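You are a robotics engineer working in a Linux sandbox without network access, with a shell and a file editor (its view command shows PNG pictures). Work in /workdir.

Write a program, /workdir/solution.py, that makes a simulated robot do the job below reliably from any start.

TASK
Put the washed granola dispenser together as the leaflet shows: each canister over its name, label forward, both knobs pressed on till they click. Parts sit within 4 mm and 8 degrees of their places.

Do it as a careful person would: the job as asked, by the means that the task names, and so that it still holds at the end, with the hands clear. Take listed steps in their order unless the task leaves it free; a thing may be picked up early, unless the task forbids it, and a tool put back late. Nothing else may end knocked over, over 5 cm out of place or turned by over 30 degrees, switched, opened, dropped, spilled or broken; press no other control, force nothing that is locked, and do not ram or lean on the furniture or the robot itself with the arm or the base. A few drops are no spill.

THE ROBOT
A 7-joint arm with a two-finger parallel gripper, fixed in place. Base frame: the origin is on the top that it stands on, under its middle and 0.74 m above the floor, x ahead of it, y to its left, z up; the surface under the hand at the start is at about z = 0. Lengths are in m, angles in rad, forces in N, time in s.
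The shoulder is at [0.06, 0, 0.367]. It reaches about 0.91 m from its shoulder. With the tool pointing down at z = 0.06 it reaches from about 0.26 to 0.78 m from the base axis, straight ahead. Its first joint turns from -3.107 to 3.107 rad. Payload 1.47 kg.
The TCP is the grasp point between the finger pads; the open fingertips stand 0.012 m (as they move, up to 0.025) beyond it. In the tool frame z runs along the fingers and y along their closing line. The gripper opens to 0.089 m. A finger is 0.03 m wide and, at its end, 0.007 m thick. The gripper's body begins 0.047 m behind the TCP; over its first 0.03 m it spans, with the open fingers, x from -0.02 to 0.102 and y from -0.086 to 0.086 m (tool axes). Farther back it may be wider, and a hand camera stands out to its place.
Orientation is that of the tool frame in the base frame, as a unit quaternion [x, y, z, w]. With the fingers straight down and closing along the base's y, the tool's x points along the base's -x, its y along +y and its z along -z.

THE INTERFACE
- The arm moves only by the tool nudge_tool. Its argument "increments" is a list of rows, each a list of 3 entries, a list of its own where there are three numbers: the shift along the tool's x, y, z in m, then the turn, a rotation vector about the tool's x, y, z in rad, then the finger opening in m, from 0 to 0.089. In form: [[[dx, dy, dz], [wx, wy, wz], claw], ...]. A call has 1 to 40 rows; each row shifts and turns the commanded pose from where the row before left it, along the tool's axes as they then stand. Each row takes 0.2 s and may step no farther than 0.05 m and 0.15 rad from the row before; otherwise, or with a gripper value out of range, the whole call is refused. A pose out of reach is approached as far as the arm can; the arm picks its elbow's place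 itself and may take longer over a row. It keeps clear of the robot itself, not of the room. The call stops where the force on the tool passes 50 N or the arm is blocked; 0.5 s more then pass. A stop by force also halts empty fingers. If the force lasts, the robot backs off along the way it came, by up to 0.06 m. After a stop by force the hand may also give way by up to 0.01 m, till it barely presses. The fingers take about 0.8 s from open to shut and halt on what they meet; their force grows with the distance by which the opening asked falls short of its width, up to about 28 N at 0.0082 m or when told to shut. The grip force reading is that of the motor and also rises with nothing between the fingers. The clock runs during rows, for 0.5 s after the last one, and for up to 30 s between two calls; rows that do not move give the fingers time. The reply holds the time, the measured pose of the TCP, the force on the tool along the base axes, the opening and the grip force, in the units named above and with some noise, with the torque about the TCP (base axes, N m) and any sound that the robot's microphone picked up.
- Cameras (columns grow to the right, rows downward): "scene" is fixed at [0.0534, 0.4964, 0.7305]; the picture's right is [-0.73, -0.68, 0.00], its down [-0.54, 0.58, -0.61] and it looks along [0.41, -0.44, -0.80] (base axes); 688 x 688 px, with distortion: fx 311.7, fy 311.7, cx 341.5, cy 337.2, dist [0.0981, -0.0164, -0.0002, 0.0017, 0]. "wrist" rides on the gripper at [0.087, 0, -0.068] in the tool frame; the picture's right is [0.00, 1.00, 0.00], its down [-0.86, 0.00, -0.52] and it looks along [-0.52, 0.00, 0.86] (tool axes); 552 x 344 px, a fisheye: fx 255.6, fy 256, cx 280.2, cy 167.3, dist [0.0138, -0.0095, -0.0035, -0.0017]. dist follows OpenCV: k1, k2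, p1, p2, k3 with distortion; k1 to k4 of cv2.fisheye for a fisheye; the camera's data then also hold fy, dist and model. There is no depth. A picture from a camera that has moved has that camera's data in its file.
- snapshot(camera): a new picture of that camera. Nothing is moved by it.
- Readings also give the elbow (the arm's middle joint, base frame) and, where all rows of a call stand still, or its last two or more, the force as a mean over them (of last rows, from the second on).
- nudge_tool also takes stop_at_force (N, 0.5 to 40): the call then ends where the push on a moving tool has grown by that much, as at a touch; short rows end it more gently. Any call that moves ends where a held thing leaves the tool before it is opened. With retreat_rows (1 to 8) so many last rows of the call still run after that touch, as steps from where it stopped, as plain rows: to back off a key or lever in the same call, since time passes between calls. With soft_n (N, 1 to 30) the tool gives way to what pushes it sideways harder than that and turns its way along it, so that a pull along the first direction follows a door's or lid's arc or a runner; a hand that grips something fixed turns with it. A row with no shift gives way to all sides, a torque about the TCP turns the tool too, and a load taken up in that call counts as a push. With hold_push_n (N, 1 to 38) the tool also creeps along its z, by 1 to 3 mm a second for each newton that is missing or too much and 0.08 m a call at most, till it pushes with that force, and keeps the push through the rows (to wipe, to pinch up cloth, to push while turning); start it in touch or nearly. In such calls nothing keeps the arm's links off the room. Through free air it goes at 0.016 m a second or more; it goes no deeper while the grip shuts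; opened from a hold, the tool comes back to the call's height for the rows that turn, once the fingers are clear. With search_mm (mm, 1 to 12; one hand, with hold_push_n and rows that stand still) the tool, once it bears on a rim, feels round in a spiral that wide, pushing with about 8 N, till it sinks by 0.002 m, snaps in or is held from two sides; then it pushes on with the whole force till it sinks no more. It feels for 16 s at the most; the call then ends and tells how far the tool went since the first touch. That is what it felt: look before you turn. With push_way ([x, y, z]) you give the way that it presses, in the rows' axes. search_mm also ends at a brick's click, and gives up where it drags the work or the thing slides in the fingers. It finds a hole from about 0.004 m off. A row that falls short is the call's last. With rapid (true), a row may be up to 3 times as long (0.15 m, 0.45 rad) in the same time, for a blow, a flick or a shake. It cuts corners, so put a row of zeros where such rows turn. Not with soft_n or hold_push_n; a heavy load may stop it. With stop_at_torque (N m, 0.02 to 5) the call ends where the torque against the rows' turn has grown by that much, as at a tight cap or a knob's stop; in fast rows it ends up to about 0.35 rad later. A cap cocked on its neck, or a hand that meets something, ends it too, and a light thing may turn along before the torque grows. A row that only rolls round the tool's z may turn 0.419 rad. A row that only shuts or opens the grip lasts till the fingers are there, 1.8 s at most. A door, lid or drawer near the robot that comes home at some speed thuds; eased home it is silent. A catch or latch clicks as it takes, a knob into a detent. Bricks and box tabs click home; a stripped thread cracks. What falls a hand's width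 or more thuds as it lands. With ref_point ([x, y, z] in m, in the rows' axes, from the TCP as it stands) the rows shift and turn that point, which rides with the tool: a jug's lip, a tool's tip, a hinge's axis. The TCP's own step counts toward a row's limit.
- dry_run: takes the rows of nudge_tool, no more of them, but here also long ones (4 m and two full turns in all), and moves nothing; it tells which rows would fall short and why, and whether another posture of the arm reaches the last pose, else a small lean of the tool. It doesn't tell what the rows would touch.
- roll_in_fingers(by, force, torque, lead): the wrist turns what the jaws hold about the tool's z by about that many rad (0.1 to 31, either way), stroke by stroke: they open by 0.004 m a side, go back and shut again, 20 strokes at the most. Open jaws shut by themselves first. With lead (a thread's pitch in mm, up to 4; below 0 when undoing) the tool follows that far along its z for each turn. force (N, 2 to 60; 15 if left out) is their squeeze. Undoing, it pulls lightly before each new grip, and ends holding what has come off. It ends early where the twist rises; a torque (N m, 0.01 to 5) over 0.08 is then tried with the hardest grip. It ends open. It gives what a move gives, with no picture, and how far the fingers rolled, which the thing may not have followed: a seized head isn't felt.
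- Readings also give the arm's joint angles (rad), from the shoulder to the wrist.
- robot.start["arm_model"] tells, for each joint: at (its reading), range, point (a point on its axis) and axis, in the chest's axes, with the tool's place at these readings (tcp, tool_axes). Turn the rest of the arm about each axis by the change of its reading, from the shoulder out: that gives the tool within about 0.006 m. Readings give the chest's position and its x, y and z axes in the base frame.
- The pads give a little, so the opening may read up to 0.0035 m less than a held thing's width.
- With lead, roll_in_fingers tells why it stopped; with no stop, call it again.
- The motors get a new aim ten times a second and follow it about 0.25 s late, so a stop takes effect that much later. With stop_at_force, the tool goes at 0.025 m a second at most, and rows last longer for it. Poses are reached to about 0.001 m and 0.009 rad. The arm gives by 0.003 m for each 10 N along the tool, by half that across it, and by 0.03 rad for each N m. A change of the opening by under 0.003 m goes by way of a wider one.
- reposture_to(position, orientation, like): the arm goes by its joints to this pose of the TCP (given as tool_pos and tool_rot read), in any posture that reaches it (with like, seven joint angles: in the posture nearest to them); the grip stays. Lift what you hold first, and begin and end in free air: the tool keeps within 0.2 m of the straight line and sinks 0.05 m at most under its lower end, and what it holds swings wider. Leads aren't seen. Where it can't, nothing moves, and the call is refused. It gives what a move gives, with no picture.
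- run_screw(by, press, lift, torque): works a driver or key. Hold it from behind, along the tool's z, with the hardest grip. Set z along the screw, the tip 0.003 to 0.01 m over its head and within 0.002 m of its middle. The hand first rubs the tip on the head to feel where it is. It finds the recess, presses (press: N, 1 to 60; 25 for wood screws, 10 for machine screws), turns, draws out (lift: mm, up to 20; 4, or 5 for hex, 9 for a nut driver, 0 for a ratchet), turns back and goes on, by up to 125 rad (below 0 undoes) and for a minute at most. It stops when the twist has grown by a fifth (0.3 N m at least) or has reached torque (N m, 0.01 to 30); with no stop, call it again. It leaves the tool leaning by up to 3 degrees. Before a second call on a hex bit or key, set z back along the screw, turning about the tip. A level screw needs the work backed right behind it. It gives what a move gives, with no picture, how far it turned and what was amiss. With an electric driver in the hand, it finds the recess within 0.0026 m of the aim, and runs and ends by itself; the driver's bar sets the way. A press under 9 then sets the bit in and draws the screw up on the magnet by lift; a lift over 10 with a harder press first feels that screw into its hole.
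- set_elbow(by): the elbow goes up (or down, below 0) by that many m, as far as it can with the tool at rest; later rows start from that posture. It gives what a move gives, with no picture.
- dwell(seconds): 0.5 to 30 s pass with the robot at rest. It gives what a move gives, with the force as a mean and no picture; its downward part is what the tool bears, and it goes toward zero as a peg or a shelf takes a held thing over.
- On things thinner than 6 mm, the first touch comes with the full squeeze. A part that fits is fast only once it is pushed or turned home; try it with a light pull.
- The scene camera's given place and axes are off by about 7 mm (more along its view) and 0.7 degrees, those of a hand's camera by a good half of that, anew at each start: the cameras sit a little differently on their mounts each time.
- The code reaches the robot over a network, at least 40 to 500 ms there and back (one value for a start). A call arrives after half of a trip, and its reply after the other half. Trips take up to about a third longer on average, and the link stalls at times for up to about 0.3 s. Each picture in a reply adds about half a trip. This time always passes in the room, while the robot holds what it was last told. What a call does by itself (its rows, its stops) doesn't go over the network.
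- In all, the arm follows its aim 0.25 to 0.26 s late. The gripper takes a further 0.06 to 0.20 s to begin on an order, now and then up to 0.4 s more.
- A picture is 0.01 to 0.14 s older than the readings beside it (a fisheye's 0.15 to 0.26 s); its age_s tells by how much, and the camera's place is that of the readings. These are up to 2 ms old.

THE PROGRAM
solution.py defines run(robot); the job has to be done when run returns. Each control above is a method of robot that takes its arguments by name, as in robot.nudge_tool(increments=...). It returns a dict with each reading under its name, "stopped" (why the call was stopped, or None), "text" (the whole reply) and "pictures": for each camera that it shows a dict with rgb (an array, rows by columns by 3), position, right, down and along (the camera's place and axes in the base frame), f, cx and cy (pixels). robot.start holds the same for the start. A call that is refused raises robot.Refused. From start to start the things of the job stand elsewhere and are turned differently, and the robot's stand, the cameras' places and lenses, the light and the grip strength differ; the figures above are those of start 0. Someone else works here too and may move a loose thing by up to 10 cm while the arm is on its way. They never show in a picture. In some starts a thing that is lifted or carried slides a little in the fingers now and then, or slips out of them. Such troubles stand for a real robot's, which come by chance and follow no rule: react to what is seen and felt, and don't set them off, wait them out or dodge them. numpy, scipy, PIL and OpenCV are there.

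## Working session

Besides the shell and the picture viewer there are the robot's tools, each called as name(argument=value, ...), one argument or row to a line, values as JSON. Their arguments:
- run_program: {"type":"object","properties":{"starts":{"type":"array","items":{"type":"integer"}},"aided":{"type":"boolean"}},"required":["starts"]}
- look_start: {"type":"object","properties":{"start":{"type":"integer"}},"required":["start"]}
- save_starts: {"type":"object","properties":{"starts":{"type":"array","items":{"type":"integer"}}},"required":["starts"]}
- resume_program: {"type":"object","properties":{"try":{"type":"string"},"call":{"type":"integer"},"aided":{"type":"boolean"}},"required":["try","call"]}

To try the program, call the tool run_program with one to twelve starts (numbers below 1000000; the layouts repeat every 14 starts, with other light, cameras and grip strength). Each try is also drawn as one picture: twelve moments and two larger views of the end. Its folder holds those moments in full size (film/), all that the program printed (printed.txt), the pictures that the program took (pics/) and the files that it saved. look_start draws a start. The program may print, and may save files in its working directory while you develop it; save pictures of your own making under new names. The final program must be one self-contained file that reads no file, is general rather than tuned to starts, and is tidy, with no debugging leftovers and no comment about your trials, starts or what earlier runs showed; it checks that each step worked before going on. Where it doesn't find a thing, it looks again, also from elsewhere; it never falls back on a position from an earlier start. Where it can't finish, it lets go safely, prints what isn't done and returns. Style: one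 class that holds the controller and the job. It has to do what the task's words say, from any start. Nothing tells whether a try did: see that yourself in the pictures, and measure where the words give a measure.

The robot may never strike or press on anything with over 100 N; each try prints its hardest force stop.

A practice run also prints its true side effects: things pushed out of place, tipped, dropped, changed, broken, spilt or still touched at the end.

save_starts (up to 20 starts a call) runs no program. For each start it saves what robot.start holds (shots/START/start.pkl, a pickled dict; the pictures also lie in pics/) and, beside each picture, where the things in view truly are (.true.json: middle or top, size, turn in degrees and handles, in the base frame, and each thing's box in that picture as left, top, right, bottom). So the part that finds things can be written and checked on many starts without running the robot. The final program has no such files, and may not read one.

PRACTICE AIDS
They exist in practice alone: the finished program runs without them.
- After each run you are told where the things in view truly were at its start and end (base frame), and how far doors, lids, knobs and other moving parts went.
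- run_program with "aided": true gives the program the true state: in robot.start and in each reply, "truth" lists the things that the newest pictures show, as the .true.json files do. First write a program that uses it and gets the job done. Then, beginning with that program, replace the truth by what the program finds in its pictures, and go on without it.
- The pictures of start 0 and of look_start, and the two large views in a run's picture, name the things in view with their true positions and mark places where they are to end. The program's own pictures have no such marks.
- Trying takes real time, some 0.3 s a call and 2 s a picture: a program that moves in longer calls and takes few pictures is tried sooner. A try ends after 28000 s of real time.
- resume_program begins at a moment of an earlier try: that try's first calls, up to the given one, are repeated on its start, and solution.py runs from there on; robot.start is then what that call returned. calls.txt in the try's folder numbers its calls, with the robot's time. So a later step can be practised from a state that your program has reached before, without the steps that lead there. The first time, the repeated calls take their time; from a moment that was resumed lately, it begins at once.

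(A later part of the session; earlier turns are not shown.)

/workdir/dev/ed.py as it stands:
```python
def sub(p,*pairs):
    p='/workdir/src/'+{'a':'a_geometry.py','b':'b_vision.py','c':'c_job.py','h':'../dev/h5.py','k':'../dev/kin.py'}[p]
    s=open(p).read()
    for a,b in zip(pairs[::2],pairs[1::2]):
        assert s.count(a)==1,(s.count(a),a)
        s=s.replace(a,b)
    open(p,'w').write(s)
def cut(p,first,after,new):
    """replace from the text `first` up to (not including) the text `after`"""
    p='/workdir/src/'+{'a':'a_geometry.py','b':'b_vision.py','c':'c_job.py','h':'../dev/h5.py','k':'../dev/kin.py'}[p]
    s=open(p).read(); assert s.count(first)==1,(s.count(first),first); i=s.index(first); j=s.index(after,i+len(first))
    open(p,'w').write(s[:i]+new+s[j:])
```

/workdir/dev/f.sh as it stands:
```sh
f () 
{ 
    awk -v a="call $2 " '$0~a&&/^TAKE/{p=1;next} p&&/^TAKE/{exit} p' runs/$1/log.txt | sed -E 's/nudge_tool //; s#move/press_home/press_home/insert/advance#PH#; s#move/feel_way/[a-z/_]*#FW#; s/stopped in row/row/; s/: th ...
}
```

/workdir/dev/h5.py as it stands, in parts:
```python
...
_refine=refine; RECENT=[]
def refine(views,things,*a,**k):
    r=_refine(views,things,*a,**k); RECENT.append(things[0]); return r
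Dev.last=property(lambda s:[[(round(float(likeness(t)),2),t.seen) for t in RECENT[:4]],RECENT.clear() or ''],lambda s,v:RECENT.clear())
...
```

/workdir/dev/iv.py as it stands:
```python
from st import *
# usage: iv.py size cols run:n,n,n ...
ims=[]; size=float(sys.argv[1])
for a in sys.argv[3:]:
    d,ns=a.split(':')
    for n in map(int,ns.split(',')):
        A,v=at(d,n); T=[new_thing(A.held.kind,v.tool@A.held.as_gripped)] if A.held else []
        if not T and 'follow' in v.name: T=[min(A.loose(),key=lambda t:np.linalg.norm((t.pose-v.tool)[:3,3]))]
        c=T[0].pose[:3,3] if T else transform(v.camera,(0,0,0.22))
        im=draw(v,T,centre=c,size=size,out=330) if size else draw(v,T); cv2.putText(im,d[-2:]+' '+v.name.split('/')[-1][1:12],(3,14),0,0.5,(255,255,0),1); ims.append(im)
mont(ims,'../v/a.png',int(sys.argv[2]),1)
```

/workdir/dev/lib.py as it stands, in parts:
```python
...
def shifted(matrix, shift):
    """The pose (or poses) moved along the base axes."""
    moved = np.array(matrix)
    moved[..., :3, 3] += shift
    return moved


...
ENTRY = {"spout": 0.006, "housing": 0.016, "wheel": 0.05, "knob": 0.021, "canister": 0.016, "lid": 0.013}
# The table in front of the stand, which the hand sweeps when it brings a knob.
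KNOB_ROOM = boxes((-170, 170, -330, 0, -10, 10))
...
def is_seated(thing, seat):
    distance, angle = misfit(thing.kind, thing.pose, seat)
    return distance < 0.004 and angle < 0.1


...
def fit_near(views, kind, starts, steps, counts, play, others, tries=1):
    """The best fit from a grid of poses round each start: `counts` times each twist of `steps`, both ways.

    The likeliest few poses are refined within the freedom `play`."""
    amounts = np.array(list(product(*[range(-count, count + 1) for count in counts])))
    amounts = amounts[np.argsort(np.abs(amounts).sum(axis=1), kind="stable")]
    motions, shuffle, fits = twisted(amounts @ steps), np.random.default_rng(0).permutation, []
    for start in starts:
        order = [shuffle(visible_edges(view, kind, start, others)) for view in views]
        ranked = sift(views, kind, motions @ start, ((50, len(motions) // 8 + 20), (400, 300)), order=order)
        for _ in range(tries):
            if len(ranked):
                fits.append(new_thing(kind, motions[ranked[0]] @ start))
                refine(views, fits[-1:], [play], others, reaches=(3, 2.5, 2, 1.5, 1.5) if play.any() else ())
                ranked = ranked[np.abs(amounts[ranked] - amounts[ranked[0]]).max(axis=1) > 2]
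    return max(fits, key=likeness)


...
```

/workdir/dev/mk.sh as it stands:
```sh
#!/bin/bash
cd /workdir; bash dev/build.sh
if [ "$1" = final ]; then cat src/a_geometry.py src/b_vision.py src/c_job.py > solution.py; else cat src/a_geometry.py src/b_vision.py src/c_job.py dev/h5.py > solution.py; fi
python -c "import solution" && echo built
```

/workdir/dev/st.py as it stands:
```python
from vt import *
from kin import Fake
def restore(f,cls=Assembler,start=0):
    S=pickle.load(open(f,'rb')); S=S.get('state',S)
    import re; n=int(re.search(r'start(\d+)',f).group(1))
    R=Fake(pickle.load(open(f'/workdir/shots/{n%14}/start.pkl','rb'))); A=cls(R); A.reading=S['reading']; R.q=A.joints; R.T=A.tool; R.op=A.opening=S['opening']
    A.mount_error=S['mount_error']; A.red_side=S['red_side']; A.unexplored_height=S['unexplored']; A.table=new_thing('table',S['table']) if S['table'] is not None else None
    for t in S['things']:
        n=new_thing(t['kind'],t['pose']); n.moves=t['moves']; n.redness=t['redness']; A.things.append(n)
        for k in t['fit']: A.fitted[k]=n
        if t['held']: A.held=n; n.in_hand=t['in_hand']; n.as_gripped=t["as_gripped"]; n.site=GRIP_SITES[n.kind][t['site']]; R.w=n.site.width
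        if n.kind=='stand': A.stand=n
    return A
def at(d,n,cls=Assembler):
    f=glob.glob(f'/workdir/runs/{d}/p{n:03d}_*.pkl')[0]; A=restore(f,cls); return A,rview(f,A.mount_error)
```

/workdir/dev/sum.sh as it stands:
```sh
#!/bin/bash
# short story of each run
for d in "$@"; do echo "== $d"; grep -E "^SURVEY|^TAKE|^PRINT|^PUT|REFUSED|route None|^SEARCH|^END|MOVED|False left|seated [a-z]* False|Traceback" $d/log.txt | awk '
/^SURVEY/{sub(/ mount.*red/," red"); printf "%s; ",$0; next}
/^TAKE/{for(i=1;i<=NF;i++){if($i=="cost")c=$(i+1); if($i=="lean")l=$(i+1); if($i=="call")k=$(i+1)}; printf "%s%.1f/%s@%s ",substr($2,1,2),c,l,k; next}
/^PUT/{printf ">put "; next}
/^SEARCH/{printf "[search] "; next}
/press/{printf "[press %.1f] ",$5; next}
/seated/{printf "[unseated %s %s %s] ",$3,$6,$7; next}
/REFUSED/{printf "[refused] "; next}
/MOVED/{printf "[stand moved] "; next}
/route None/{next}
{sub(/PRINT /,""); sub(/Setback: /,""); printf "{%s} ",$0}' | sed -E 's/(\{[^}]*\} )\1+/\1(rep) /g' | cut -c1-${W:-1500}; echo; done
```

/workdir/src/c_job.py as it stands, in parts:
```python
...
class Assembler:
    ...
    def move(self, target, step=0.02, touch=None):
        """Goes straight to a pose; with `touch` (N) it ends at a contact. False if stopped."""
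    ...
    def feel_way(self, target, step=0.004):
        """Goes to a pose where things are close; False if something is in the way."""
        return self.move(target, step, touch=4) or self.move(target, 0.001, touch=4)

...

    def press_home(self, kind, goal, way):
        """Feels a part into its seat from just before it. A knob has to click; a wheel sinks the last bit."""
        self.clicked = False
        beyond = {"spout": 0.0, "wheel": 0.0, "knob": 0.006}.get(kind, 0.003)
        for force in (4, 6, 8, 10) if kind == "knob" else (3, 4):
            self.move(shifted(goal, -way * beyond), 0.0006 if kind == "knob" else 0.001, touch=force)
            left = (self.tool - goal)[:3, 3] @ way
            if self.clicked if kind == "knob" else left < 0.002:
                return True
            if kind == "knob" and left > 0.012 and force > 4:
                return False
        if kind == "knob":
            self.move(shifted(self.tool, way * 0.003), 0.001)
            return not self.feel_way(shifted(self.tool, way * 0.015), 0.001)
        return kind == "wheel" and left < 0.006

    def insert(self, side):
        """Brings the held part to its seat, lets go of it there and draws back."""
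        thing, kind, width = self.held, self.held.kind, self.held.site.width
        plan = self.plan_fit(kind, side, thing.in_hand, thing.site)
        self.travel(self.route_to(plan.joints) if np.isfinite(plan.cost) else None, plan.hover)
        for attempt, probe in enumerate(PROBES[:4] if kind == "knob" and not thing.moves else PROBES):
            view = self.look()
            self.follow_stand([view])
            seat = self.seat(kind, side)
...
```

```bash
cd /workdir; source dev/f.sh; g(){ echo "--- $1 $2"; f 016_start$1 $2 ${3:-14} | grep -v "^ADV" | sed -E 's/ like \[.*\(([0-9.]+), ([0-9]+)\), \(.*\), \(.*\), \(.*\)\]/ \1/' ; }; g 18 390; g 24 386; g 25 308; g 25 349; g 27 229 20; g 32 226; g 32 280; g 32 327;  g 20 406; g 20 50 8; g 23 192 20
```

```text
--- 18 390
   p063_follow_part follow lid 0.507 err [ 0.1 -0.6 -0.5] yaw -0.1 tilt 0/0 1.06 
   p064_follow_part follow lid 51.637 err [-0.2 -0.6 -0.5] yaw -0.0 tilt 0/0 0.37 
PRINT Setback: the lid is not where it was.
--- 24 386
   p065_follow_part follow lid 1.358 err [-0.3  0.3 -0.5] yaw 0.1 tilt 0/0 1.03 
   p066_follow_part follow lid False err [78.7 -7.7 -0.5] yaw -6.9 tilt 0/0 0.07 
PRINT Setback: the lid is not where it was.
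SEARCH ['lid'] [array([ 0.87568723, -0.00272346,  0.        ])]
--- 25 308
   p052_follow_part follow wheel 0.782 err [-0.4 -0.4 -0.6] yaw -0.6 tilt 0/90 1.0 
   p053_follow_part follow wheel False err [-18.4 -50.4  -0.6] yaw -0.6 tilt 0/90 0.22 
PRINT Setback: the wheel is not where it was.
SEARCH ['wheel'] [array([ 0.19942027, -0.01262866,  0.        ])]
  searched cpu 9.345 missing []
   stand [0.4  0.17 0.  ] like 1.023 15937 err [ 0.2 -0.6  0. ] yaw -0.0 tilt 0/0 0
   leaflet [0.751 0.308 0.   ] like 1.253 569 err [-0.9  4.7  0. ] yaw 1.2 tilt 0/0 0
   knob [ 0.415 -0.056  0.   ] like 1.258 294 err [ 0.6 -2.3 -0.5] yaw -4.5 tilt 0/0 0
   knob [ 0.282 -0.02   0.   ] like 1.275 530 err [-0.2 -1.5 -0.5] yaw 6.5 tilt 0/0 0
   canister [0.66  0.152 0.   ] like 1.024 2199 err [ 0.7 -1.3 -0.5] yaw 0.3 tilt 0/0 -0.1
   lid [0.021 0.25  0.   ] like 0.908 824 err [ 1.1 -1.8 -0.5] yaw -0.3 tilt 0/0 0
   lid [0.826 0.079 0.   ] like 1.056 567 err [-0.  -1.7 -0.5] yaw 0.3 tilt 0/0 0
   canister [0.185 0.364 0.   ] like 0.86 2425 err [ 0.6 -0.9 -0.5] yaw 0.1 tilt 0/0 0.33
--- 25 349
   p061_follow_part follow wheel 0.604 err [ 0.6  0.  -0.6] yaw -0.1 tilt 0/90 1.06 
   p062_follow_part follow wheel 0.189 err [ 0.5  0.2 -0.6] yaw -0.3 tilt 0/90 0.91 
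   gripped 0.008
   STOP 374 reposture_to 0 None travel/insert/advance/advance/run t 664.4 [0.3271, 0.1178, 0.2486] F [-0.6, -0.5, 0.3] op 0.0 19.2 None ['heard: thud'
PRINT Setback: the wheel slipped out of the fingers.
SEARCH ['wheel'] [array([0.3271, 0.1178, 0.    ])]
  searched cpu 7.975 missing []
   stand [0.4  0.17 0.  ] like 1.023 15937 err [ 0.2 -0.6  0. ] yaw -0.0 tilt 0/0 0
   leaflet [0.751 0.308 0.   ] like 1.253 569 err [-0.9  4.7  0. ] yaw 1.2 tilt 0/0 0
   knob [ 0.414 -0.056  0.   ] like 1.249 354 err [ 0.4 -1.9 -0.5] yaw -4.6 tilt 0/0 0
   knob [ 0.282 -0.019  0.   ] like 1.269 436 err [-0.2 -1.4 -0.5] yaw 6.6 tilt 0/0 0
   canister [0.659 0.152 0.   ] like 1.105 1967 err [ 0.4 -1.2 -0.5] yaw 0.1 tilt 0/0 -0.1
   lid [0.021 0.25  0.   ] like 0.942 949 err [ 1.  -2.  -0.5] yaw -0.4 tilt 0/0 0
--- 27 229
   p040_follow_part follow wheel 0.662 err [-0.2  0.4 -0.6] yaw 0.5 tilt 0/90 0.9 
   p041_follow_part follow wheel 0.365 err [-0.6  0.4 -0.6] yaw 0.4 tilt 0/90 0.82 
   gripped 0.008
   p042_insert hand 1 steady 0.82 err [ 0.6  0.4 -1.2] slid 0.89 err [-0.3  0.5 -0.4] shift [-1.1 -0.1  1.8] turn 2.0
   p043_has_slid hand 1 steady 0.85 err [ 0.8 -0.7 -0.8] slid 0.90 err [ 0.1 -0.8  0.4] shift [-1.1 -0.1  2.1] turn 1.4
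   STOP 264 40 3 PH t 399.2 [0.5716, 0.015, 0.2063] F [0.6, 0.1, 0.6] op 0.0077 27.7 row 11
   STOP 265 40 4 PH t 400.6 [0.5718, 0.0151, 0.2064] F [-0.3, 0.9, 0.7] op 0.0077 27.7 row 4
   press wheel False left 42.224 clicked False
   p044_insert hand 1 steady 0.87 err [ 0.4 -0.3 -0.1] slid 0.92 err [-0.4 -0.3  0.3] shift [-1.2 -0.1  1.8] turn 4.2
   p045_has_slid hand 1 steady 0.87 err [-0.3 -0.3  0.6] slid 0.93 err [-0.5 -0.3  0.6] shift [-0.7 -0.1  1.2] turn 3.0
   STOP 277 40 3 PH t 416.6 [0.5725, 0.0148, 0.2071] F [0.3, 0.8, 0.5] op 0.0077 28.2 row 11
   STOP 278 40 4 PH t 418.1 [0.5719, 0.0147, 0.2065] F [0.1, 0.1, -0.9] op 0.0077 28.0 row 4
   press wheel False left 42.321 clicked False
   p046_insert hand 1 steady 0.85 err [ 0.7 -0.3 -0.4] slid 0.92 err [ 0.2 -0.3 -0.6] shift [-0.7 -0.   0.5] turn 2.3
   p047_has_slid hand 1 steady 0.89 err [0.  0.2 0.5] slid 0.92 err [-0.6  0.1  0. ] shift [-1.2 -0.1  0.7] turn 3.6
   STOP 291 10 3 PH t 442.2 [0.5728, 0.0159, 0.1642] F [-0.3, -0.4, 0.7] op 0.0077 28.0 row 10
   press wheel True left 0.014 clicked False
   p049_inspect seated housing True misfit 0.345 0.242 err [-0.7 -0.2 -0.3] yaw -0.3 tilt 0/0 like 0.951 2
   p049_inspect seated wheel True misfit 1.315 0.836 err [ 0.1  0.  -1.1] yaw -0.4 tilt 9/90 like 0.9 2
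--- 32 226
   p042_follow_part follow wheel 0.083 err [ 0.4 -0.1 -0.6] yaw -0.3 tilt 0/90 1.03 
   STOP 233 16 4 FW t 396.9 [0.6566, -0.3173, 0.0649] F [-0.8, -0.4, 0.9] op 0.0321 0.1 row 10
   STOP 234 30 4 FW t 398.9 [0.657, -0.3173, 0.0644] F [-0.7, 0.6, 1.6] op 0.0321 0.0 row 6
PRINT Setback: the fingers met something on their way to the wheel.
--- 32 280
   p049_follow_part follow wheel 72.988 err [ 0.1 -0.  -0.6] yaw 0.7 tilt 0/90 0.1 
PRINT Setback: the wheel is not where it was.
--- 32 327
   p056_follow_part follow knob 0.268 err [-0.1 -0.  -0.5] yaw 0.3 tilt 0/0 1.19 
   p057_follow_part follow knob 0.292 err [-0.3  0.2 -0.5] yaw 6.6 tilt 0/0 1.03 
PRINT Setback: the knob slipped out of the fingers.
SEARCH ['knob'] [array([ 0.4151, -0.2814,  0.    ])]
  searched cpu 4.813 missing []
   stand [ 0.4   -0.129  0.   ] like 1.1 14698 err [-0.1  0.2  0. ] yaw 0.0 tilt 0/0 0
   leaflet [0.815 0.069 0.   ] like 1.432 474 err [-0.3  2.1  0. ] yaw 0.3 tilt 0/0 0
   knob [ 0.247 -0.286  0.   ] like 1.332 426 err [-0.6 -0.8 -0.5] yaw -5.1 tilt 0/0 0
   canister [ 0.648 -0.044  0.   ] like 1.197 2879 err [ 0.1 -0.3 -0.5] yaw 0.2 tilt 0/0 -0.08
   lid [ 0.064 -0.251  0.   ] like 1.167 1143 err [ 0.4 -0.4 -0.5] yaw 0.5 tilt 0/0 0
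   canister [0.321 0.022 0.   ] like 1.039 1419 err [-0.2 -0.3 -0.5] yaw 0.2 tilt 0/0 0.24
   lid [ 0.86  -0.097  0.   ] like 1.125 1376 err [-0.4 -0.2 -0.5] yaw -0.3 tilt 0/0 0
   spout [ 0.472 -0.131  0.087] like 1.296 1849 err [-0.1 -0.7  0.3] yaw 0.1 tilt 0/0 0
--- 20 406
   p069_follow_part follow knob 0.239 err [ 0.3  0.3 -0.5] yaw 4.4 tilt 0/0 1.17 
   p070_follow_part follow knob 0.067 err [ 0.2  0.3 -0.5] yaw 4.4 tilt 0/0 1.05 
   gripped 0.035
   STOP 430 reposture_to 0 None travel/insert/advance/advance/run t 649.7 [0.513, 0.2268, 0.1584] F [0.2, -0.6, -0.2] op 0.0 19.2 the held thing left 
PRINT Setback: the knob slipped out of the fingers.
SEARCH ['knob'] [array([0.5128, 0.2267, 0.    ])]
--- 20 50
   p015_follow_part follow spout 0.373 err [0.1 0.1 0. ] yaw -0.4 tilt 0/0 1.07 
   p016_follow_part follow spout 0.272 err [0.3 0.2 0. ] yaw -0.2 tilt 0/0 0.97 
   gripped 0.058
   STOP 72 reposture_to 0 None travel/insert/advance/advance/run t 138.0 [0.4687, 0.3017, 0.223] F [-1.6, 2.0, 0.7] op 0.0 17.2 the held thing left th
PRINT Setback: the spout slipped out of the fingers.
SEARCH ['spout'] [array([0.4713, 0.2979, 0.    ])]
  searched cpu 10.109 missing []
--- 23 192
   p035_follow_part follow housing 0.519 err [-1.1 -0.3  0. ] yaw -0.2 tilt 0/0 1.07 
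   p036_follow_part follow housing 0.187 err [-1.2 -0.4  0. ] yaw -0.1 tilt 0/0 1.08 
   gripped 0.058
   p037_insert hand 1 steady 1.06 err [-1.6 -0.3 -0.2] slid 1.07 err [-1.  -0.6 -0.2] shift [ 1.4 -0.5 -0.1] turn 0.2
   p038_has_slid hand 1 steady 1.08 err [-1.3 -0.5 -0.4] slid 1.08 err [-0.8 -0.6 -0.3] shift [ 1.  -0.1  0.1] turn 0.2
   STOP 227 19 3 PH t 362.8 [0.3768, 0.1195, 0.1822] F [0.5, -0.6, 0.5] op 0.0579 27.8 row 2
   STOP 228 19 4 PH t 366.6 [0.3772, 0.1193, 0.1699] F [0.1, -0.2, -0.8] op 0.0579 27.7 row 16
   press housing False left 2.968 clicked False
   p039_insert hand 1 steady 1.03 err [-1.6  0.  -0.3] slid 1.05 err [-1.2 -0.1 -0.7] shift [ 0.4 -0.1 -0.1] turn 0.3
   STOP 233 11 4 FW t 374.4 [0.3767, 0.121, 0.2009] F [-0.6, 0.2, 0.5] op 0.0579 27.3 row 8
   STOP 234 18 4 FW t 376.4 [0.3767, 0.1198, 0.1982] F [0.3, -1.1, 0.3] op 0.0579 27.6 row 6
   p040_insert hand 1 steady 1.05 err [-0.9 -1.   0.4] slid 1.05 err [-0.7 -1.   0.2] shift [ 0.2  0.  -0.4] turn 0.1
   p041_has_slid hand 1 steady 1.06 err [-1.2 -0.7  0.3] slid 1.05 err [-0.9 -0.7  0. ] shift [ 0.5 -0.  -0.3] turn 0.1
   STOP 246 19 3 PH t 391.4 [0.3777, 0.1194, 0.1769] F [0.6, -2.4, -1.1] op 0.0579 28.1 row 8
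   STOP 247 13 4 PH t 392.8 [0.3778, 0.1194, 0.1766] F [-0.3, -3.2, -0.9] op 0.0579 27.8 row 3
   press housing False left 9.532 clicked False
   p042_insert hand 1 steady 1.07 err [-0.8 -0.   0.2] slid 1.10 err [-0.7 -0.1 -0. ] shift [ 0.5 -0.1 -0.3] turn 0.4
   STOP 252 12 4 FW t 400.6 [0.3786, 0.1198, 0.1984] F [-0.9, 0.6, -0.7] op 0.0579 27.7 row 10
   STOP 253 16 4 FW t 404.4 [0.3791, 0.1194, 0.1856] F [0.2, -2.6, -0.8] op 0.0579 27.3 row 15
   p043_insert hand 1 steady 1.08 err [-0.6 -0.7  0.2] slid 1.09 err [-0.4 -0.8  0.7] shift [-0.  -0.1  0.7] turn 0.7
```

```bash
cd /workdir; grep -A9 "call 226 " runs/016_start32/log.txt | cut -c1-150; sed -n '228,236p' runs/016_start32/calls2.txt | cut -c1-150; tail -n 8 runs/016_start18/log.txt | cut -c1-150; grep -A14 "^SEARCH" runs/016_start32/log.txt | head -3;  awk '$1>=338 && $1<=345' runs/016_start32/calls2.txt | cut -c1-190; cd dev; python iv.py 0.16 3 016_start32:42,43,44
```

```text
TAKE wheel [ 0.648 -0.267  0.019] cost 1.034 lean 7 t 382.4 call 226 cpu 61
   p042_follow_part follow wheel 0.083 err [ 0.4 -0.1 -0.6] yaw -0.3 tilt 0/90 like [(1.03, 199), (0.0, 0), (1.02, 199), (0.96, 197)] 
   STOP 233 nudge_tool 16 4 move/feel_way/take/take/advance t 396.9 [0.6566, -0.3173, 0.0649] F [-0.8, -0.4, 0.9] op 0.0321 0.1 stopped in row 10: the
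   STOP 234 nudge_tool 30 4 move/feel_way/take/take/advance t 398.9 [0.657, -0.3173, 0.0644] F [-0.7, 0.6, 1.6] op 0.0321 0.0 stopped in row 6: the fo
PRINT Setback: the fingers met something on their way to the wheel.
ADV 236
TAKE wheel [ 0.316 -0.279  0.019] cost 1.116 lean 7 t 402.1 call 236 cpu 62
   p043_follow_part follow wheel 0.715 err [ 0.2 -0.1 -0.6] yaw 0.4 tilt 0/90 like [(1.02, 199), (0.0, 0), (1.01, 199), (0.96, 197)] 
   p044_follow_part follow wheel 0.294 err [-0.1 -0.2 -0.6] yaw 0.4 tilt 0/90 like [(0.97, 196), (0.0, 0), (0.9, 196), (0.87, 194)] 
   gripped 0.008
275 nudge_tool 10 None move/insert/advance/advance/run t 469.0 [0.4704, -0.1802, 0.2378] F [0.4, -0.9, 0.6] op 0.0202 0.0 None [] [-0.487, 0.094, 0.01
276 dwell 0 None look/<lambda>/inspect/advance/advance t 470.3 [0.4705, -0.18, 0.2376] F [0.8, 0.0, 0.3] op 0.0202 0.0 None ['mean force: [0.32, -0.11
278 reposture_to 0 None travel/look_at/inspect/advance/advance t 473.8 [0.5054, -0.131, 0.2685] F [-0.5, 0.5, -0.8] op 0.0202 0.0 None [] [-0.297, 0.0
279 dwell 0 None look/<lambda>/look_at/inspect/advance t 475.1 [0.5055, -0.1309, 0.2684] F [0.1, 0.0, -0.6] op 0.0202 0.1 None ['mean force: [-0.21, -
281 nudge_tool 3 None grip/take/take/advance/advance t 477.7 [0.5055, -0.131, 0.2684] F [0.5, -0.9, -0.1] op 0.0322 0.1 None ['mean force: [0.09, 0.03
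282 reposture_to 0 None travel/take/take/advance/advance t 481.4 [0.6313, -0.3212, 0.1397] F [0.4, 0.2, 0.1] op 0.0322 0.0 None [] [-0.606, 0.778, 0.0
283 dwell 0 None look/<lambda>/follow_part/follow_part/take t 482.7 [0.6311, -0.3211, 0.1398] F [0.4, -0.3, -0.1] op 0.0322 0.1 None ['mean force: [0.
285 nudge_tool 1 None move/leave_by/take/take/advance t 484.7 [0.6312, -0.321, 0.1398] F [-0.2, 0.7, -0.9] op 0.0322 0.0 None [] [-0.595, 0.777, 0.005
286 nudge_tool 3 None grip/take/take/advance/advance t 486.2 [0.6312, -0.3211, 0.1398] F [-0.1, -1.0, -0.4] op 0.0322 0.0 None ['mean force: [-0.25, -
ADV 390
TAKE lid [ 0.86  -0.097  0.   ] cost 3.557 lean 32 t 579.6 call 390 cpu 81
   p063_follow_part follow lid 0.507 err [ 0.1 -0.6 -0.5] yaw -0.1 tilt 0/0 like [(1.06, 138), (0.0, 0), (0.92, 138), (0.0, 0)] 
   p064_follow_part follow lid 51.637 err [-0.2 -0.6 -0.5] yaw -0.0 tilt 0/0 like [(0.37, 130), (0.0, 0), (1.17, 161), (0.0, 0)] 
PRINT Setback: the lid is not where it was.
ADV 407
TAKE canister [ 0.649 -0.044  0.   ] cost 2.956 lean 0 t 607.1 call 407 cpu 90
   p065_follow_part follow canister 0.412 err [ 0.7 -0.8 -0.5] yaw 0.3 tilt 0/0 like [(1.27, 524), (0.0, 0), (1.27, 525), (0.57, 525)] 
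SEARCH ['knob'] [array([ 0.4151, -0.2814,  0.    ])]
  searched cpu 4.813 missing []
   stand [ 0.4   -0.129  0.   ] like 1.1 14698 err [-0.1  0.2  0. ] yaw 0.0 tilt 0/0 0
338 nudge_tool 1 None move/settle/take/take/advance t 578.5 [0.4141, -0.2825, 0.0312] F [0.4, 0.3, 0.0] op 0.0589 0.0 None [] [-0.967, 0.92, 0.024, 1.689, 0.6, 1.236, -2.719]
339 dwell 0 None look/<lambda>/follow_part/follow_part/take t 579.8 [0.4142, -0.2825, 0.0312] F [0.7, -0.4, -0.5] op 0.0589 0.1 None ['mean force: [0.12, -0.09, -0.1]'] [-0.967, 0.92, 0.024,
341 nudge_tool 4 None move/settle/take/take/advance t 582.0 [0.4146, -0.2813, 0.0299] F [0.5, 0.2, 0.0] op 0.0589 0.2 None [] [-0.942, 0.948, 0.024, 1.627, 0.527, 1.283, -2.742]
342 nudge_tool 1 None move/settle/take/take/advance t 583.0 [0.4155, -0.2815, 0.0303] F [0.3, -0.4, -0.6] op 0.0589 0.1 None [] [-0.946, 0.956, 0.028, 1.614, 0.527, 1.295, -2.74]
343 nudge_tool 1 None move/settle/take/take/advance t 584.0 [0.4147, -0.2816, 0.0303] F [-0.1, 0.0, -0.5] op 0.0589 0.2 None [] [-0.942, 0.956, 0.024, 1.613, 0.524, 1.299, -2.731]
344 nudge_tool 1 None move/settle/take/take/advance t 584.9 [0.4154, -0.2814, 0.0311] F [0.5, -0.3, 0.6] op 0.0589 0.0 None [] [-0.942, 0.946, 0.026, 1.627, 0.527, 1.285, -2.74]
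345 nudge_tool 3 None grip/take/take/advance/advance t 586.9 [0.4153, -0.2818, 0.0311] F [0.1, 0.4, -0.2] op 0.0353 20.0 None ['mean force: [-0.14, 0.0, 0.06]'] [-0.942, 0.948, 0.026, 1.623,
```

View /workdir/v/a.png

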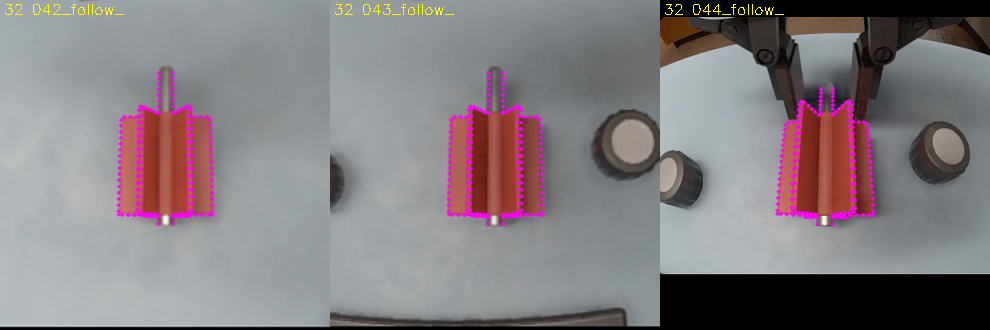

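```bash
cd /workdir/dev; python - <<'EOF'
from ed import *
cut('c','    def press_home(','    def insert(','''    def press_home(self, kind, goal, way):
        """Feels a part into its seat from just before it. A knob has to click; the others may sink the last bit."""
        def left():
            return (self.tool - goal)[:3, 3] @ way

        self.clicked = False
        beyond = {"spout": 0.0, "wheel": 0.0, "knob": 0.006}.get(kind, 0.003)
        for force in (4, 6, 8, 10) if kind == "knob" else (3, 4, 5, 5):
            before = left()
            self.move(shifted(self.tool, -way * (before + beyond)), 0.0006 if kind == "knob" else 0.001, touch=force)
            if self.clicked if kind == "knob" else left() < 0.0015:
                return True
            if force > 3 and before - left() < 0.001 and (kind != "knob" or left() > 0.012):
                break
        if kind != "knob":
            return left() < LAST_BIT[kind]
        self.move(shifted(self.tool, way * 0.003), 0.001)
        return left() < 0.008 and not self.feel_way(shifted(self.tool, way * 0.015), 0.001)

''')
sub('a','''# The table in front of the stand''','''# How far short of its seat a part is already guided by it.
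LAST_BIT = {"spout": 0.002, "housing": 0.004, "wheel": 0.006, "canister": 0.004, "lid": 0.003}
# The table in front of the stand''','distance < 0.004 and angle < 0.1','distance < 0.0036 and angle < 0.1')
sub('b','''reaches=(3, 2.5, 2, 1.5, 1.5) if play.any() else ())
''','''reaches=(3, 2.5, 2, 1.5, 1.5) if play.any() else ())
''')
sub('h',"r=_refine(views,things,*a,**k); RECENT.append(things[0]); return r","r=_refine(views,things,*a,**k); k.get('reaches',1) and RECENT.append(things[0]); return r")
EOF
bash mk.sh; rm -rf ../runs/00[2-9]_* ../runs/013*
```

```text
built
```

run_program(
  starts=[20,25,23,18,24,32],
  aided=true,
)

```text
start 20: the program ran to its end; ended at 1725 s after 926 calls; force stops 0; side effects: disp wheel1 on the floor; picture: runs/017_start20/film.png
truly, at the start (base frame, m): black spout middle [0.454, 0.081, 0.019], turned 147.0 degrees; wheel housing middle [0.142, 0.244, 0.025], turned 149.0 degrees; paddle wheel middle [0.38, 0.0, 0.02], turned 27.0 degrees; granola canister middle [0.174, 0.393, 0.068], turned -63.0 degrees; canister lid middle [0.199, -0.077, 0.016], turned 68.0 degrees; black spout middle [0.567, 0.154, 0.019], turned -64.0 degrees; wheel housing middle [0.577, 0.4, 0.025], turned -131.0 degrees; paddle wheel middle [0.651, 0.289, 0.02], turned 26.0 degrees; muesli canister middle [0.507, 0.489, 0.068], turned 36.0 degrees; canister lid middle [0.72, 0.421, 0.016], turned -25.0 degrees; ribbed knob middle [0.32, -0.133, 0.011], turned -169.0 degrees; ribbed knob middle [0.567, 0.595, 0.011], turned 121.0 degrees; dispenser stand middle [0.374, 0.263, 0.08], turned 45.0 degrees
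truly, at the end (base frame, m): black spout middle [0.323, 0.21, 0.106], turned 135.0 degrees; wheel housing middle [0.324, 0.212, 0.15], turned -135.0 degrees; paddle wheel middle [0.38, 0.0, 0.02], turned 27.0 degrees; granola canister middle [0.177, 0.418, 0.068], turned -60.0 degrees; canister lid middle [0.199, -0.077, 0.016], turned 68.0 degrees; black spout middle [0.426, 0.313, 0.106], turned -45.0 degrees; wheel housing middle [0.426, 0.312, 0.155], turned -135.0 degrees; muesli canister middle [0.507, 0.489, 0.068], turned 36.0 degrees; canister lid middle [0.72, 0.421, 0.016], turned -25.0 degrees; ribbed knob middle [0.32, -0.133, 0.011], turned -169.0 degrees; ribbed knob middle [0.567, 0.595, 0.011], turned 121.0 degrees; dispenser stand middle [0.374, 0.263, 0.08], turned 45.0 degrees
Not done: left wheel, right wheel, left knob, right knob, left canister, right canister, left lid, right lid.

start 25: the program ran to its end; ended at 1033 s after 585 calls; force stops 0; side effects: none; picture: runs/017_start25/film.png
truly, at the start (base frame, m): black spout middle [0.465, 0.03, 0.019], turned -138.0 degrees; wheel housing middle [0.163, 0.077, 0.025], turned 104.0 degrees; paddle wheel middle [0.195, -0.021, 0.02], turned -28.0 degrees; granola canister middle [0.184, 0.365, 0.068], turned 30.0 degrees; black spout middle [0.696, 0.022, 0.019], turned 96.0 degrees; wheel housing middle [0.466, 0.347, 0.025], turned -2.0 degrees; paddle wheel middle [0.593, -0.027, 0.02], turned -7.0 degrees; muesli canister middle [0.659, 0.153, 0.068], turned 169.0 degrees; canister lid middle [0.826, 0.081, 0.016], turned -76.0 degrees; ribbed knob middle [0.282, -0.018, 0.011], turned 99.0 degrees; ribbed knob middle [0.414, -0.054, 0.011], turned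 35.0 degrees; dispenser stand middle [0.4, 0.171, 0.08], turned 0.0 degrees; leaflet middle [0.76, 0.399, 0.133], turned -6.0 degrees
truly, at the end (base frame, m): wheel housing middle [0.328, 0.171, 0.15], turned -180.0 degrees; paddle wheel middle [0.328, 0.16, 0.15], turned 0.0 degrees; granola canister middle [0.328, 0.171, 0.231], turned 0.0 degrees; canister lid middle [0.327, 0.172, 0.307], turned 0.0 degrees; wheel housing middle [0.472, 0.17, 0.15], turned 180.0 degrees; paddle wheel middle [0.472, 0.16, 0.15], turned 0.0 degrees; muesli canister middle [0.472, 0.169, 0.231], turned 0.0 degrees; canister lid middle [0.471, 0.169, 0.307], turned -90.0 degrees; ribbed knob middle [0.328, 0.125, 0.15], turned -180.0 degrees; ribbed knob middle [0.472, 0.125, 0.15], turned -180.0 degrees; dispenser stand middle [0.4, 0.171, 0.08], turned 0.0 degrees
The dispenser is put together.

start 23: the program ran to its end; ended at 1032 s after 656 calls; force stops 0; side effects: none; picture: runs/017_start23/film.png
truly, at the start (base frame, m): black spout middle [0.364, 0.313, 0.019], turned 144.0 degrees; wheel housing middle [0.299, -0.012, 0.025], turned 78.0 degrees; paddle wheel middle [0.185, -0.038, 0.02], turned 15.0 degrees; granola canister middle [0.242, 0.271, 0.068], turned 1.0 degrees; canister lid middle [0.181, 0.116, 0.016], turned 82.0 degrees; black spout middle [0.591, -0.083, 0.019], turned 108.0 degrees; wheel housing middle [0.763, -0.076, 0.025], turned -142.0 degrees; paddle wheel middle [0.675, -0.002, 0.02], turned -2.0 degrees; muesli canister middle [0.679, 0.185, 0.068], turned 85.0 degrees; canister lid middle [0.878, 0.184, 0.016], turned 131.0 degrees; ribbed knob middle [0.415, -0.008, 0.011], turned -150.0 degrees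; ribbed knob middle [0.512, -0.063, 0.011], turned 26.0 degrees; dispenser stand middle [0.45, 0.121, 0.08], turned 0.0 degrees
truly, at the end (base frame, m): wheel housing middle [0.378, 0.12, 0.15], turned 179.0 degrees; paddle wheel middle [0.377, 0.11, 0.15], turned -1.0 degrees; granola canister middle [0.378, 0.121, 0.231], turned -1.0 degrees; canister lid middle [0.378, 0.122, 0.307], turned 179.0 degrees; wheel housing middle [0.522, 0.12, 0.15], turned -180.0 degrees; paddle wheel middle [0.522, 0.11, 0.15], turned 0.0 degrees; muesli canister middle [0.521, 0.12, 0.231], turned 0.0 degrees; canister lid middle [0.52, 0.121, 0.307], turned 0.0 degrees; ribbed knob middle [0.376, 0.075, 0.15], turned -1.0 degrees; ribbed knob middle [0.522, 0.074, 0.15], turned -180.0 degrees; dispenser stand middle [0.45, 0.121, 0.08], turned 0.0 degrees
The dispenser is put together.

start 18: the program ran to its end; ended at 878 s after 600 calls; force stops 0; side effects: none; picture: runs/017_start18/film.png
truly, at the start (base frame, m): black spout middle [0.494, -0.277, 0.019], turned 1.0 degrees; wheel housing middle [0.187, -0.136, 0.025], turned 12.0 degrees; paddle wheel middle [0.316, -0.289, 0.02], turned -3.0 degrees; granola canister middle [0.321, 0.022, 0.068], turned -91.0 degrees; canister lid middle [0.064, -0.251, 0.016], turned 27.0 degrees; black spout middle [0.789, -0.229, 0.019], turned -116.0 degrees; wheel housing middle [0.504, 0.042, 0.025], turned -35.0 degrees; paddle wheel middle [0.649, -0.277, 0.02], turned 11.0 degrees; muesli canister middle [0.648, -0.044, 0.068], turned 138.0 degrees; canister lid middle [0.86, -0.097, 0.016], turned 12.0 degrees; ribbed knob middle [0.248, -0.285, 0.011], turned 141.0 degrees; ribbed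 knob middle [0.416, -0.274, 0.011], turned 138.0 degrees; dispenser stand middle [0.4, -0.129, 0.08], turned 0.0 degrees
truly, at the end (base frame, m): wheel housing middle [0.328, -0.13, 0.15], turned -1.0 degrees; paddle wheel middle [0.328, -0.14, 0.15], turned -1.0 degrees; granola canister middle [0.329, -0.129, 0.231], turned -1.0 degrees; canister lid middle [0.33, -0.13, 0.307], turned 90.0 degrees; wheel housing middle [0.473, -0.13, 0.15], turned -180.0 degrees; paddle wheel middle [0.473, -0.14, 0.15], turned 0.0 degrees; muesli canister middle [0.473, -0.13, 0.231], turned 1.0 degrees; canister lid middle [0.472, -0.131, 0.307], turned 91.0 degrees; ribbed knob middle [0.327, -0.175, 0.15], turned 179.0 degrees; ribbed knob middle [0.473, -0.175, 0.15], turned 0.0 degrees; dispenser stand middle [0.4, -0.129, 0.08], turned 0.0 degrees
The dispenser is put together.

start 24: the program ran to its end; ended at 1050 s after 689 calls; force stops 0; side effects: none; picture: runs/017_start24/film.png
truly, at the start (base frame, m): black spout middle [0.556, -0.158, 0.019], turned -89.0 degrees; wheel housing middle [0.438, -0.06, 0.025], turned 86.0 degrees; paddle wheel middle [0.262, -0.091, 0.02], turned -7.0 degrees; granola canister middle [0.249, 0.138, 0.068], turned 30.0 degrees; canister lid middle [0.457, 0.254, 0.016], turned 60.0 degrees; black spout middle [0.435, -0.156, 0.019], turned 178.0 degrees; wheel housing middle [0.734, 0.035, 0.025], turned 64.0 degrees; paddle wheel middle [0.73, -0.102, 0.02], turned -17.0 degrees; muesli canister middle [0.735, 0.155, 0.068], turned 0.0 degrees; canister lid middle [0.876, -0.003, 0.016], turned 46.0 degrees; ribbed knob middle [0.331, -0.056, 0.011], turned 129.0 degrees; ribbed knob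 middle [0.839, -0.155, 0.011], turned -33.0 degrees; dispenser stand middle [0.5, 0.071, 0.08], turned 0.0 degrees
truly, at the end (base frame, m): wheel housing middle [0.571, 0.071, 0.15], turned 180.0 degrees; paddle wheel middle [0.428, 0.06, 0.15], turned -1.0 degrees; granola canister middle [0.428, 0.07, 0.231], turned 0.0 degrees; canister lid middle [0.57, 0.071, 0.307], turned -180.0 degrees; wheel housing middle [0.428, 0.071, 0.15], turned 180.0 degrees; paddle wheel middle [0.571, 0.06, 0.15], turned -1.0 degrees; muesli canister middle [0.571, 0.071, 0.231], turned 0.0 degrees; canister lid middle [0.428, 0.07, 0.307], turned 180.0 degrees; ribbed knob middle [0.427, 0.025, 0.15], turned -1.0 degrees; ribbed knob middle [0.571, 0.025, 0.15], turned 179.0 degrees; dispenser stand middle [0.5, 0.071, 0.08], turned 0.0 degrees
The dispenser is put together.

start 32: the program ran to its end; ended at 2128 s after 1150 calls; force stops 0; side effects: none; picture: runs/017_start32/film.png
truly, at the start (base frame, m): black spout middle [0.494, -0.277, 0.019], turned 1.0 degrees; wheel housing middle [0.187, -0.136, 0.025], turned 12.0 degrees; paddle wheel middle [0.316, -0.289, 0.02], turned -3.0 degrees; granola canister middle [0.321, 0.022, 0.068], turned -91.0 degrees; canister lid middle [0.064, -0.251, 0.016], turned 27.0 degrees; black spout middle [0.789, -0.229, 0.019], turned -116.0 degrees; wheel housing middle [0.504, 0.042, 0.025], turned -35.0 degrees; paddle wheel middle [0.649, -0.277, 0.02], turned 11.0 degrees; muesli canister middle [0.648, -0.044, 0.068], turned 138.0 degrees; canister lid middle [0.86, -0.097, 0.016], turned 12.0 degrees; ribbed knob middle [0.248, -0.285, 0.011], turned 141.0 degrees; ribbed knob middle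 [0.416, -0.274, 0.011], turned 138.0 degrees; dispenser stand middle [0.4, -0.129, 0.08], turned 0.0 degrees
truly, at the end (base frame, m): wheel housing middle [0.328, -0.131, 0.15], turned 0.0 degrees; paddle wheel middle [0.327, -0.14, 0.15], turned 0.0 degrees; granola canister middle [0.471, -0.129, 0.231], turned 0.0 degrees; canister lid middle [0.064, -0.251, 0.016], turned 27.0 degrees; black spout middle [0.328, -0.13, 0.106], turned 1.0 degrees; wheel housing middle [0.471, -0.13, 0.15], turned -180.0 degrees; paddle wheel middle [0.471, -0.14, 0.15], turned 0.0 degrees; muesli canister middle [0.716, -0.011, 0.055], turned 130.0 degrees; canister lid middle [0.469, 0.141, 0.016], turned 121.0 degrees; ribbed knob middle [0.327, -0.175, 0.15], turned -180.0 degrees; ribbed knob middle [0.471, -0.175, 0.15], turned 180.0 degrees; leaflet middle [0.817, 0.164, 0.133], turned -1.0 degrees; dispenser stand middle [0.4, -0.129, 0.08], turned 0.0 degrees
 3].tolist(), like=path[-1].tolist(),
        ^^^^^^^^^^^^^^^^^^^^^^^^^^^^^^^^^^^^^^^^^^^^^^^^^^^^^^
        orientation=Rotation.from_matrix(tool[:3, :3]).as_quat().tolist()))
        ^^^^^^^^^^^^^^^^^^^^^^^^^^^^^^^^^^^^^^^^^^^^^^^^^^^^^^^^^^^^^^^^^^
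  File "solution.py", line 1822, in call
    if s.n>CAP: raise KeyError('call cap')
                ^^^^^^^^^^^^^^^^^^^^^^^^^^
KeyError: 'call cap'
```

```bash
cd /workdir; W=1800 bash dev/sum.sh runs/017_* | sed 's/SURVEY.*missing//'
```

```text
== runs/017_start18
 []; sp0.8/0@48 sp1.3/15@91 ho0.5/7@136 ho1.9/24@179 wh1.0/7@222 wh1.1/7@265 kn1.8/48@307 kn2.1/48@349 li3.6/32@391 >put ca0.7/0@427 ca1.6/15@468 li0.3/7@512 li0.5/15@555 {The dispenser is put together.} {END t 878.2 cpu 114.049 pics 92 calls 600} 

== runs/017_start20
 []; sp0.8/0@50 sp1.0/7@94 ho0.5/7@136 ca1.9/0@179 >put ho2.8/15@212 wh1.0/15@252 [press 22.1] [press 26.8] [press 31.6] [press 25.9] [press 31.4] [press 27.3] [press 26.2] [press 27.8] [press 30.2] [press 28.3] [press 22.8] [press 34.9] [press 25.9] {the wheel would not go in.} >put wh1.0/15@469 {the wheel slipped out of the fingers.} [search] [unseated housing 8.172 10.582] [unseated wheel 2.813 0.608] [unseated housing 7.89 10.505] [unseated wheel 2.86 0.735] {no wheel is seen in its place.} [search] [unseated housing 7.127 5.337] [unseated wheel 3.913 0.961] [unseated housing 7.817 10.473] [unseated wheel 0.861 0.293] {no wheel is seen in its place.} [search] [unseated wheel 3.728 0.401] [unseated wheel 2.941 0.782] {no wheel is seen in its place.} [search] [unseated housing 7.551 10.531] [unseated wheel 2.705 0.816] [unseated housing 7.729 10.461] [unseated wheel 3.228 0.373] {no wheel is seen in its place.} [search] [unseated housing 8.34 10.602] [unseated wheel 2.797 0.287] [unseated housing 8.029 10.531] [unseated wheel 2.947 1.075] {no wheel is seen in its place.} [search] [unseated wheel 2.849 0.188] [unseated wheel 2.789 0.312] {no wheel is seen in its place.} {Not done: left wheel, right wheel, left knob, right knob, left canister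, right canister, left lid, right lid.} {END t 1724.8 cpu 556.84 pics 193 calls 926} 

== runs/017_start23
 []; sp0.8/0@50 sp1.0/7@94 ho0.4/0@137 ho1.0/15@179 wh1.0/15@222 wh2.4/34@265 kn1.8/55@310 [refused] kn2.2/48@357 [refused] li2.7/32@404 >put li3.8/48@445 >put ca0.7/0@484 ca0.7/0@526 li0.1/0@568 li0.5/15@610 {The dispenser is put together.} {END t 1031.4 cpu 117.619 pics 97 calls 656} 

== runs/017_start24
 []; sp0.8/0@48 sp1.0/7@89 ho0.5/7@137 ho1.5/0@175 wh1.0/15@216 wh1.7/19@257 [press 9.8] [press 8.3] [press 8.8] [press 24.1] [press 8.6] [press 16.0] kn1.7/56@378 kn2.6/39@422 [refused] li3.0/32@468 >put ca0.7/0@505 ca1.0/15@547 li0.2/0@589 li0.3/7@631 [press 6.4] {The dispenser is put together.} {END t 1050.3 cpu 117.729 pics 104 calls 689} 

== runs/017_start25
 []; sp1.0/7@51 sp1.0/7@96 ho1.2/0@139 ho4.5/24@183 wh1.0/15@227 wh2.9/34@270 kn2.1/47@318 [refused] kn3.8/32@364 ca0.7/0@405 ca0.7/0@448 li0.5/15@490 li2.4/32@532 {The dispenser is put together.} {END t 1032.1 cpu 110.494 pics 91 calls 585} 

== runs/017_start32
 []; sp0.8/0@50 sp1.3/15@97 ho0.5/7@133 ho2.0/24@169 wh1.0/7@210 wh1.1/7@254 [press 49.1] [press 49.1] [press 35.4] [press 39.9] [press 42.4] [press 42.9] [press 42.7] [press 41.1] [press 16.7] [press 17.2] [press 17.4] [press 17.6] [press 15.7] [press 16.1] [press 14.9] [press 14.8] {the wheel would not go in.} >put wh5.4/23@518 kn1.8/48@574 {the knob slipped out of the fingers.} [search] kn1.7/3@618 [press 16.1] [press 16.3] [press 16.4] {the knob would not go in.} >put kn1.7/15@725 kn2.1/48@765 [refused] li3.7/32@811 >put ca0.7/0@847 {the canister slipped out of the fingers.} [search] [unseated canister 3.118 0.452] [unseated canister 1.911 1.754] {no canister is seen in its place.} [search] [unseated canister 13.517 9.086] {the canister does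 not sit in its place.} ca1.0/15@1006 ca0.8/15@1046 {the canister is not where it was.} [search] [unseated canister 3.512 0.19] [unseated canister 2.274 1.814] {no canister is seen in its place.} [search] {Traceback (most recent call last):} {END t 2127.9 cpu 588.146 pics 206 calls 1151} 
```

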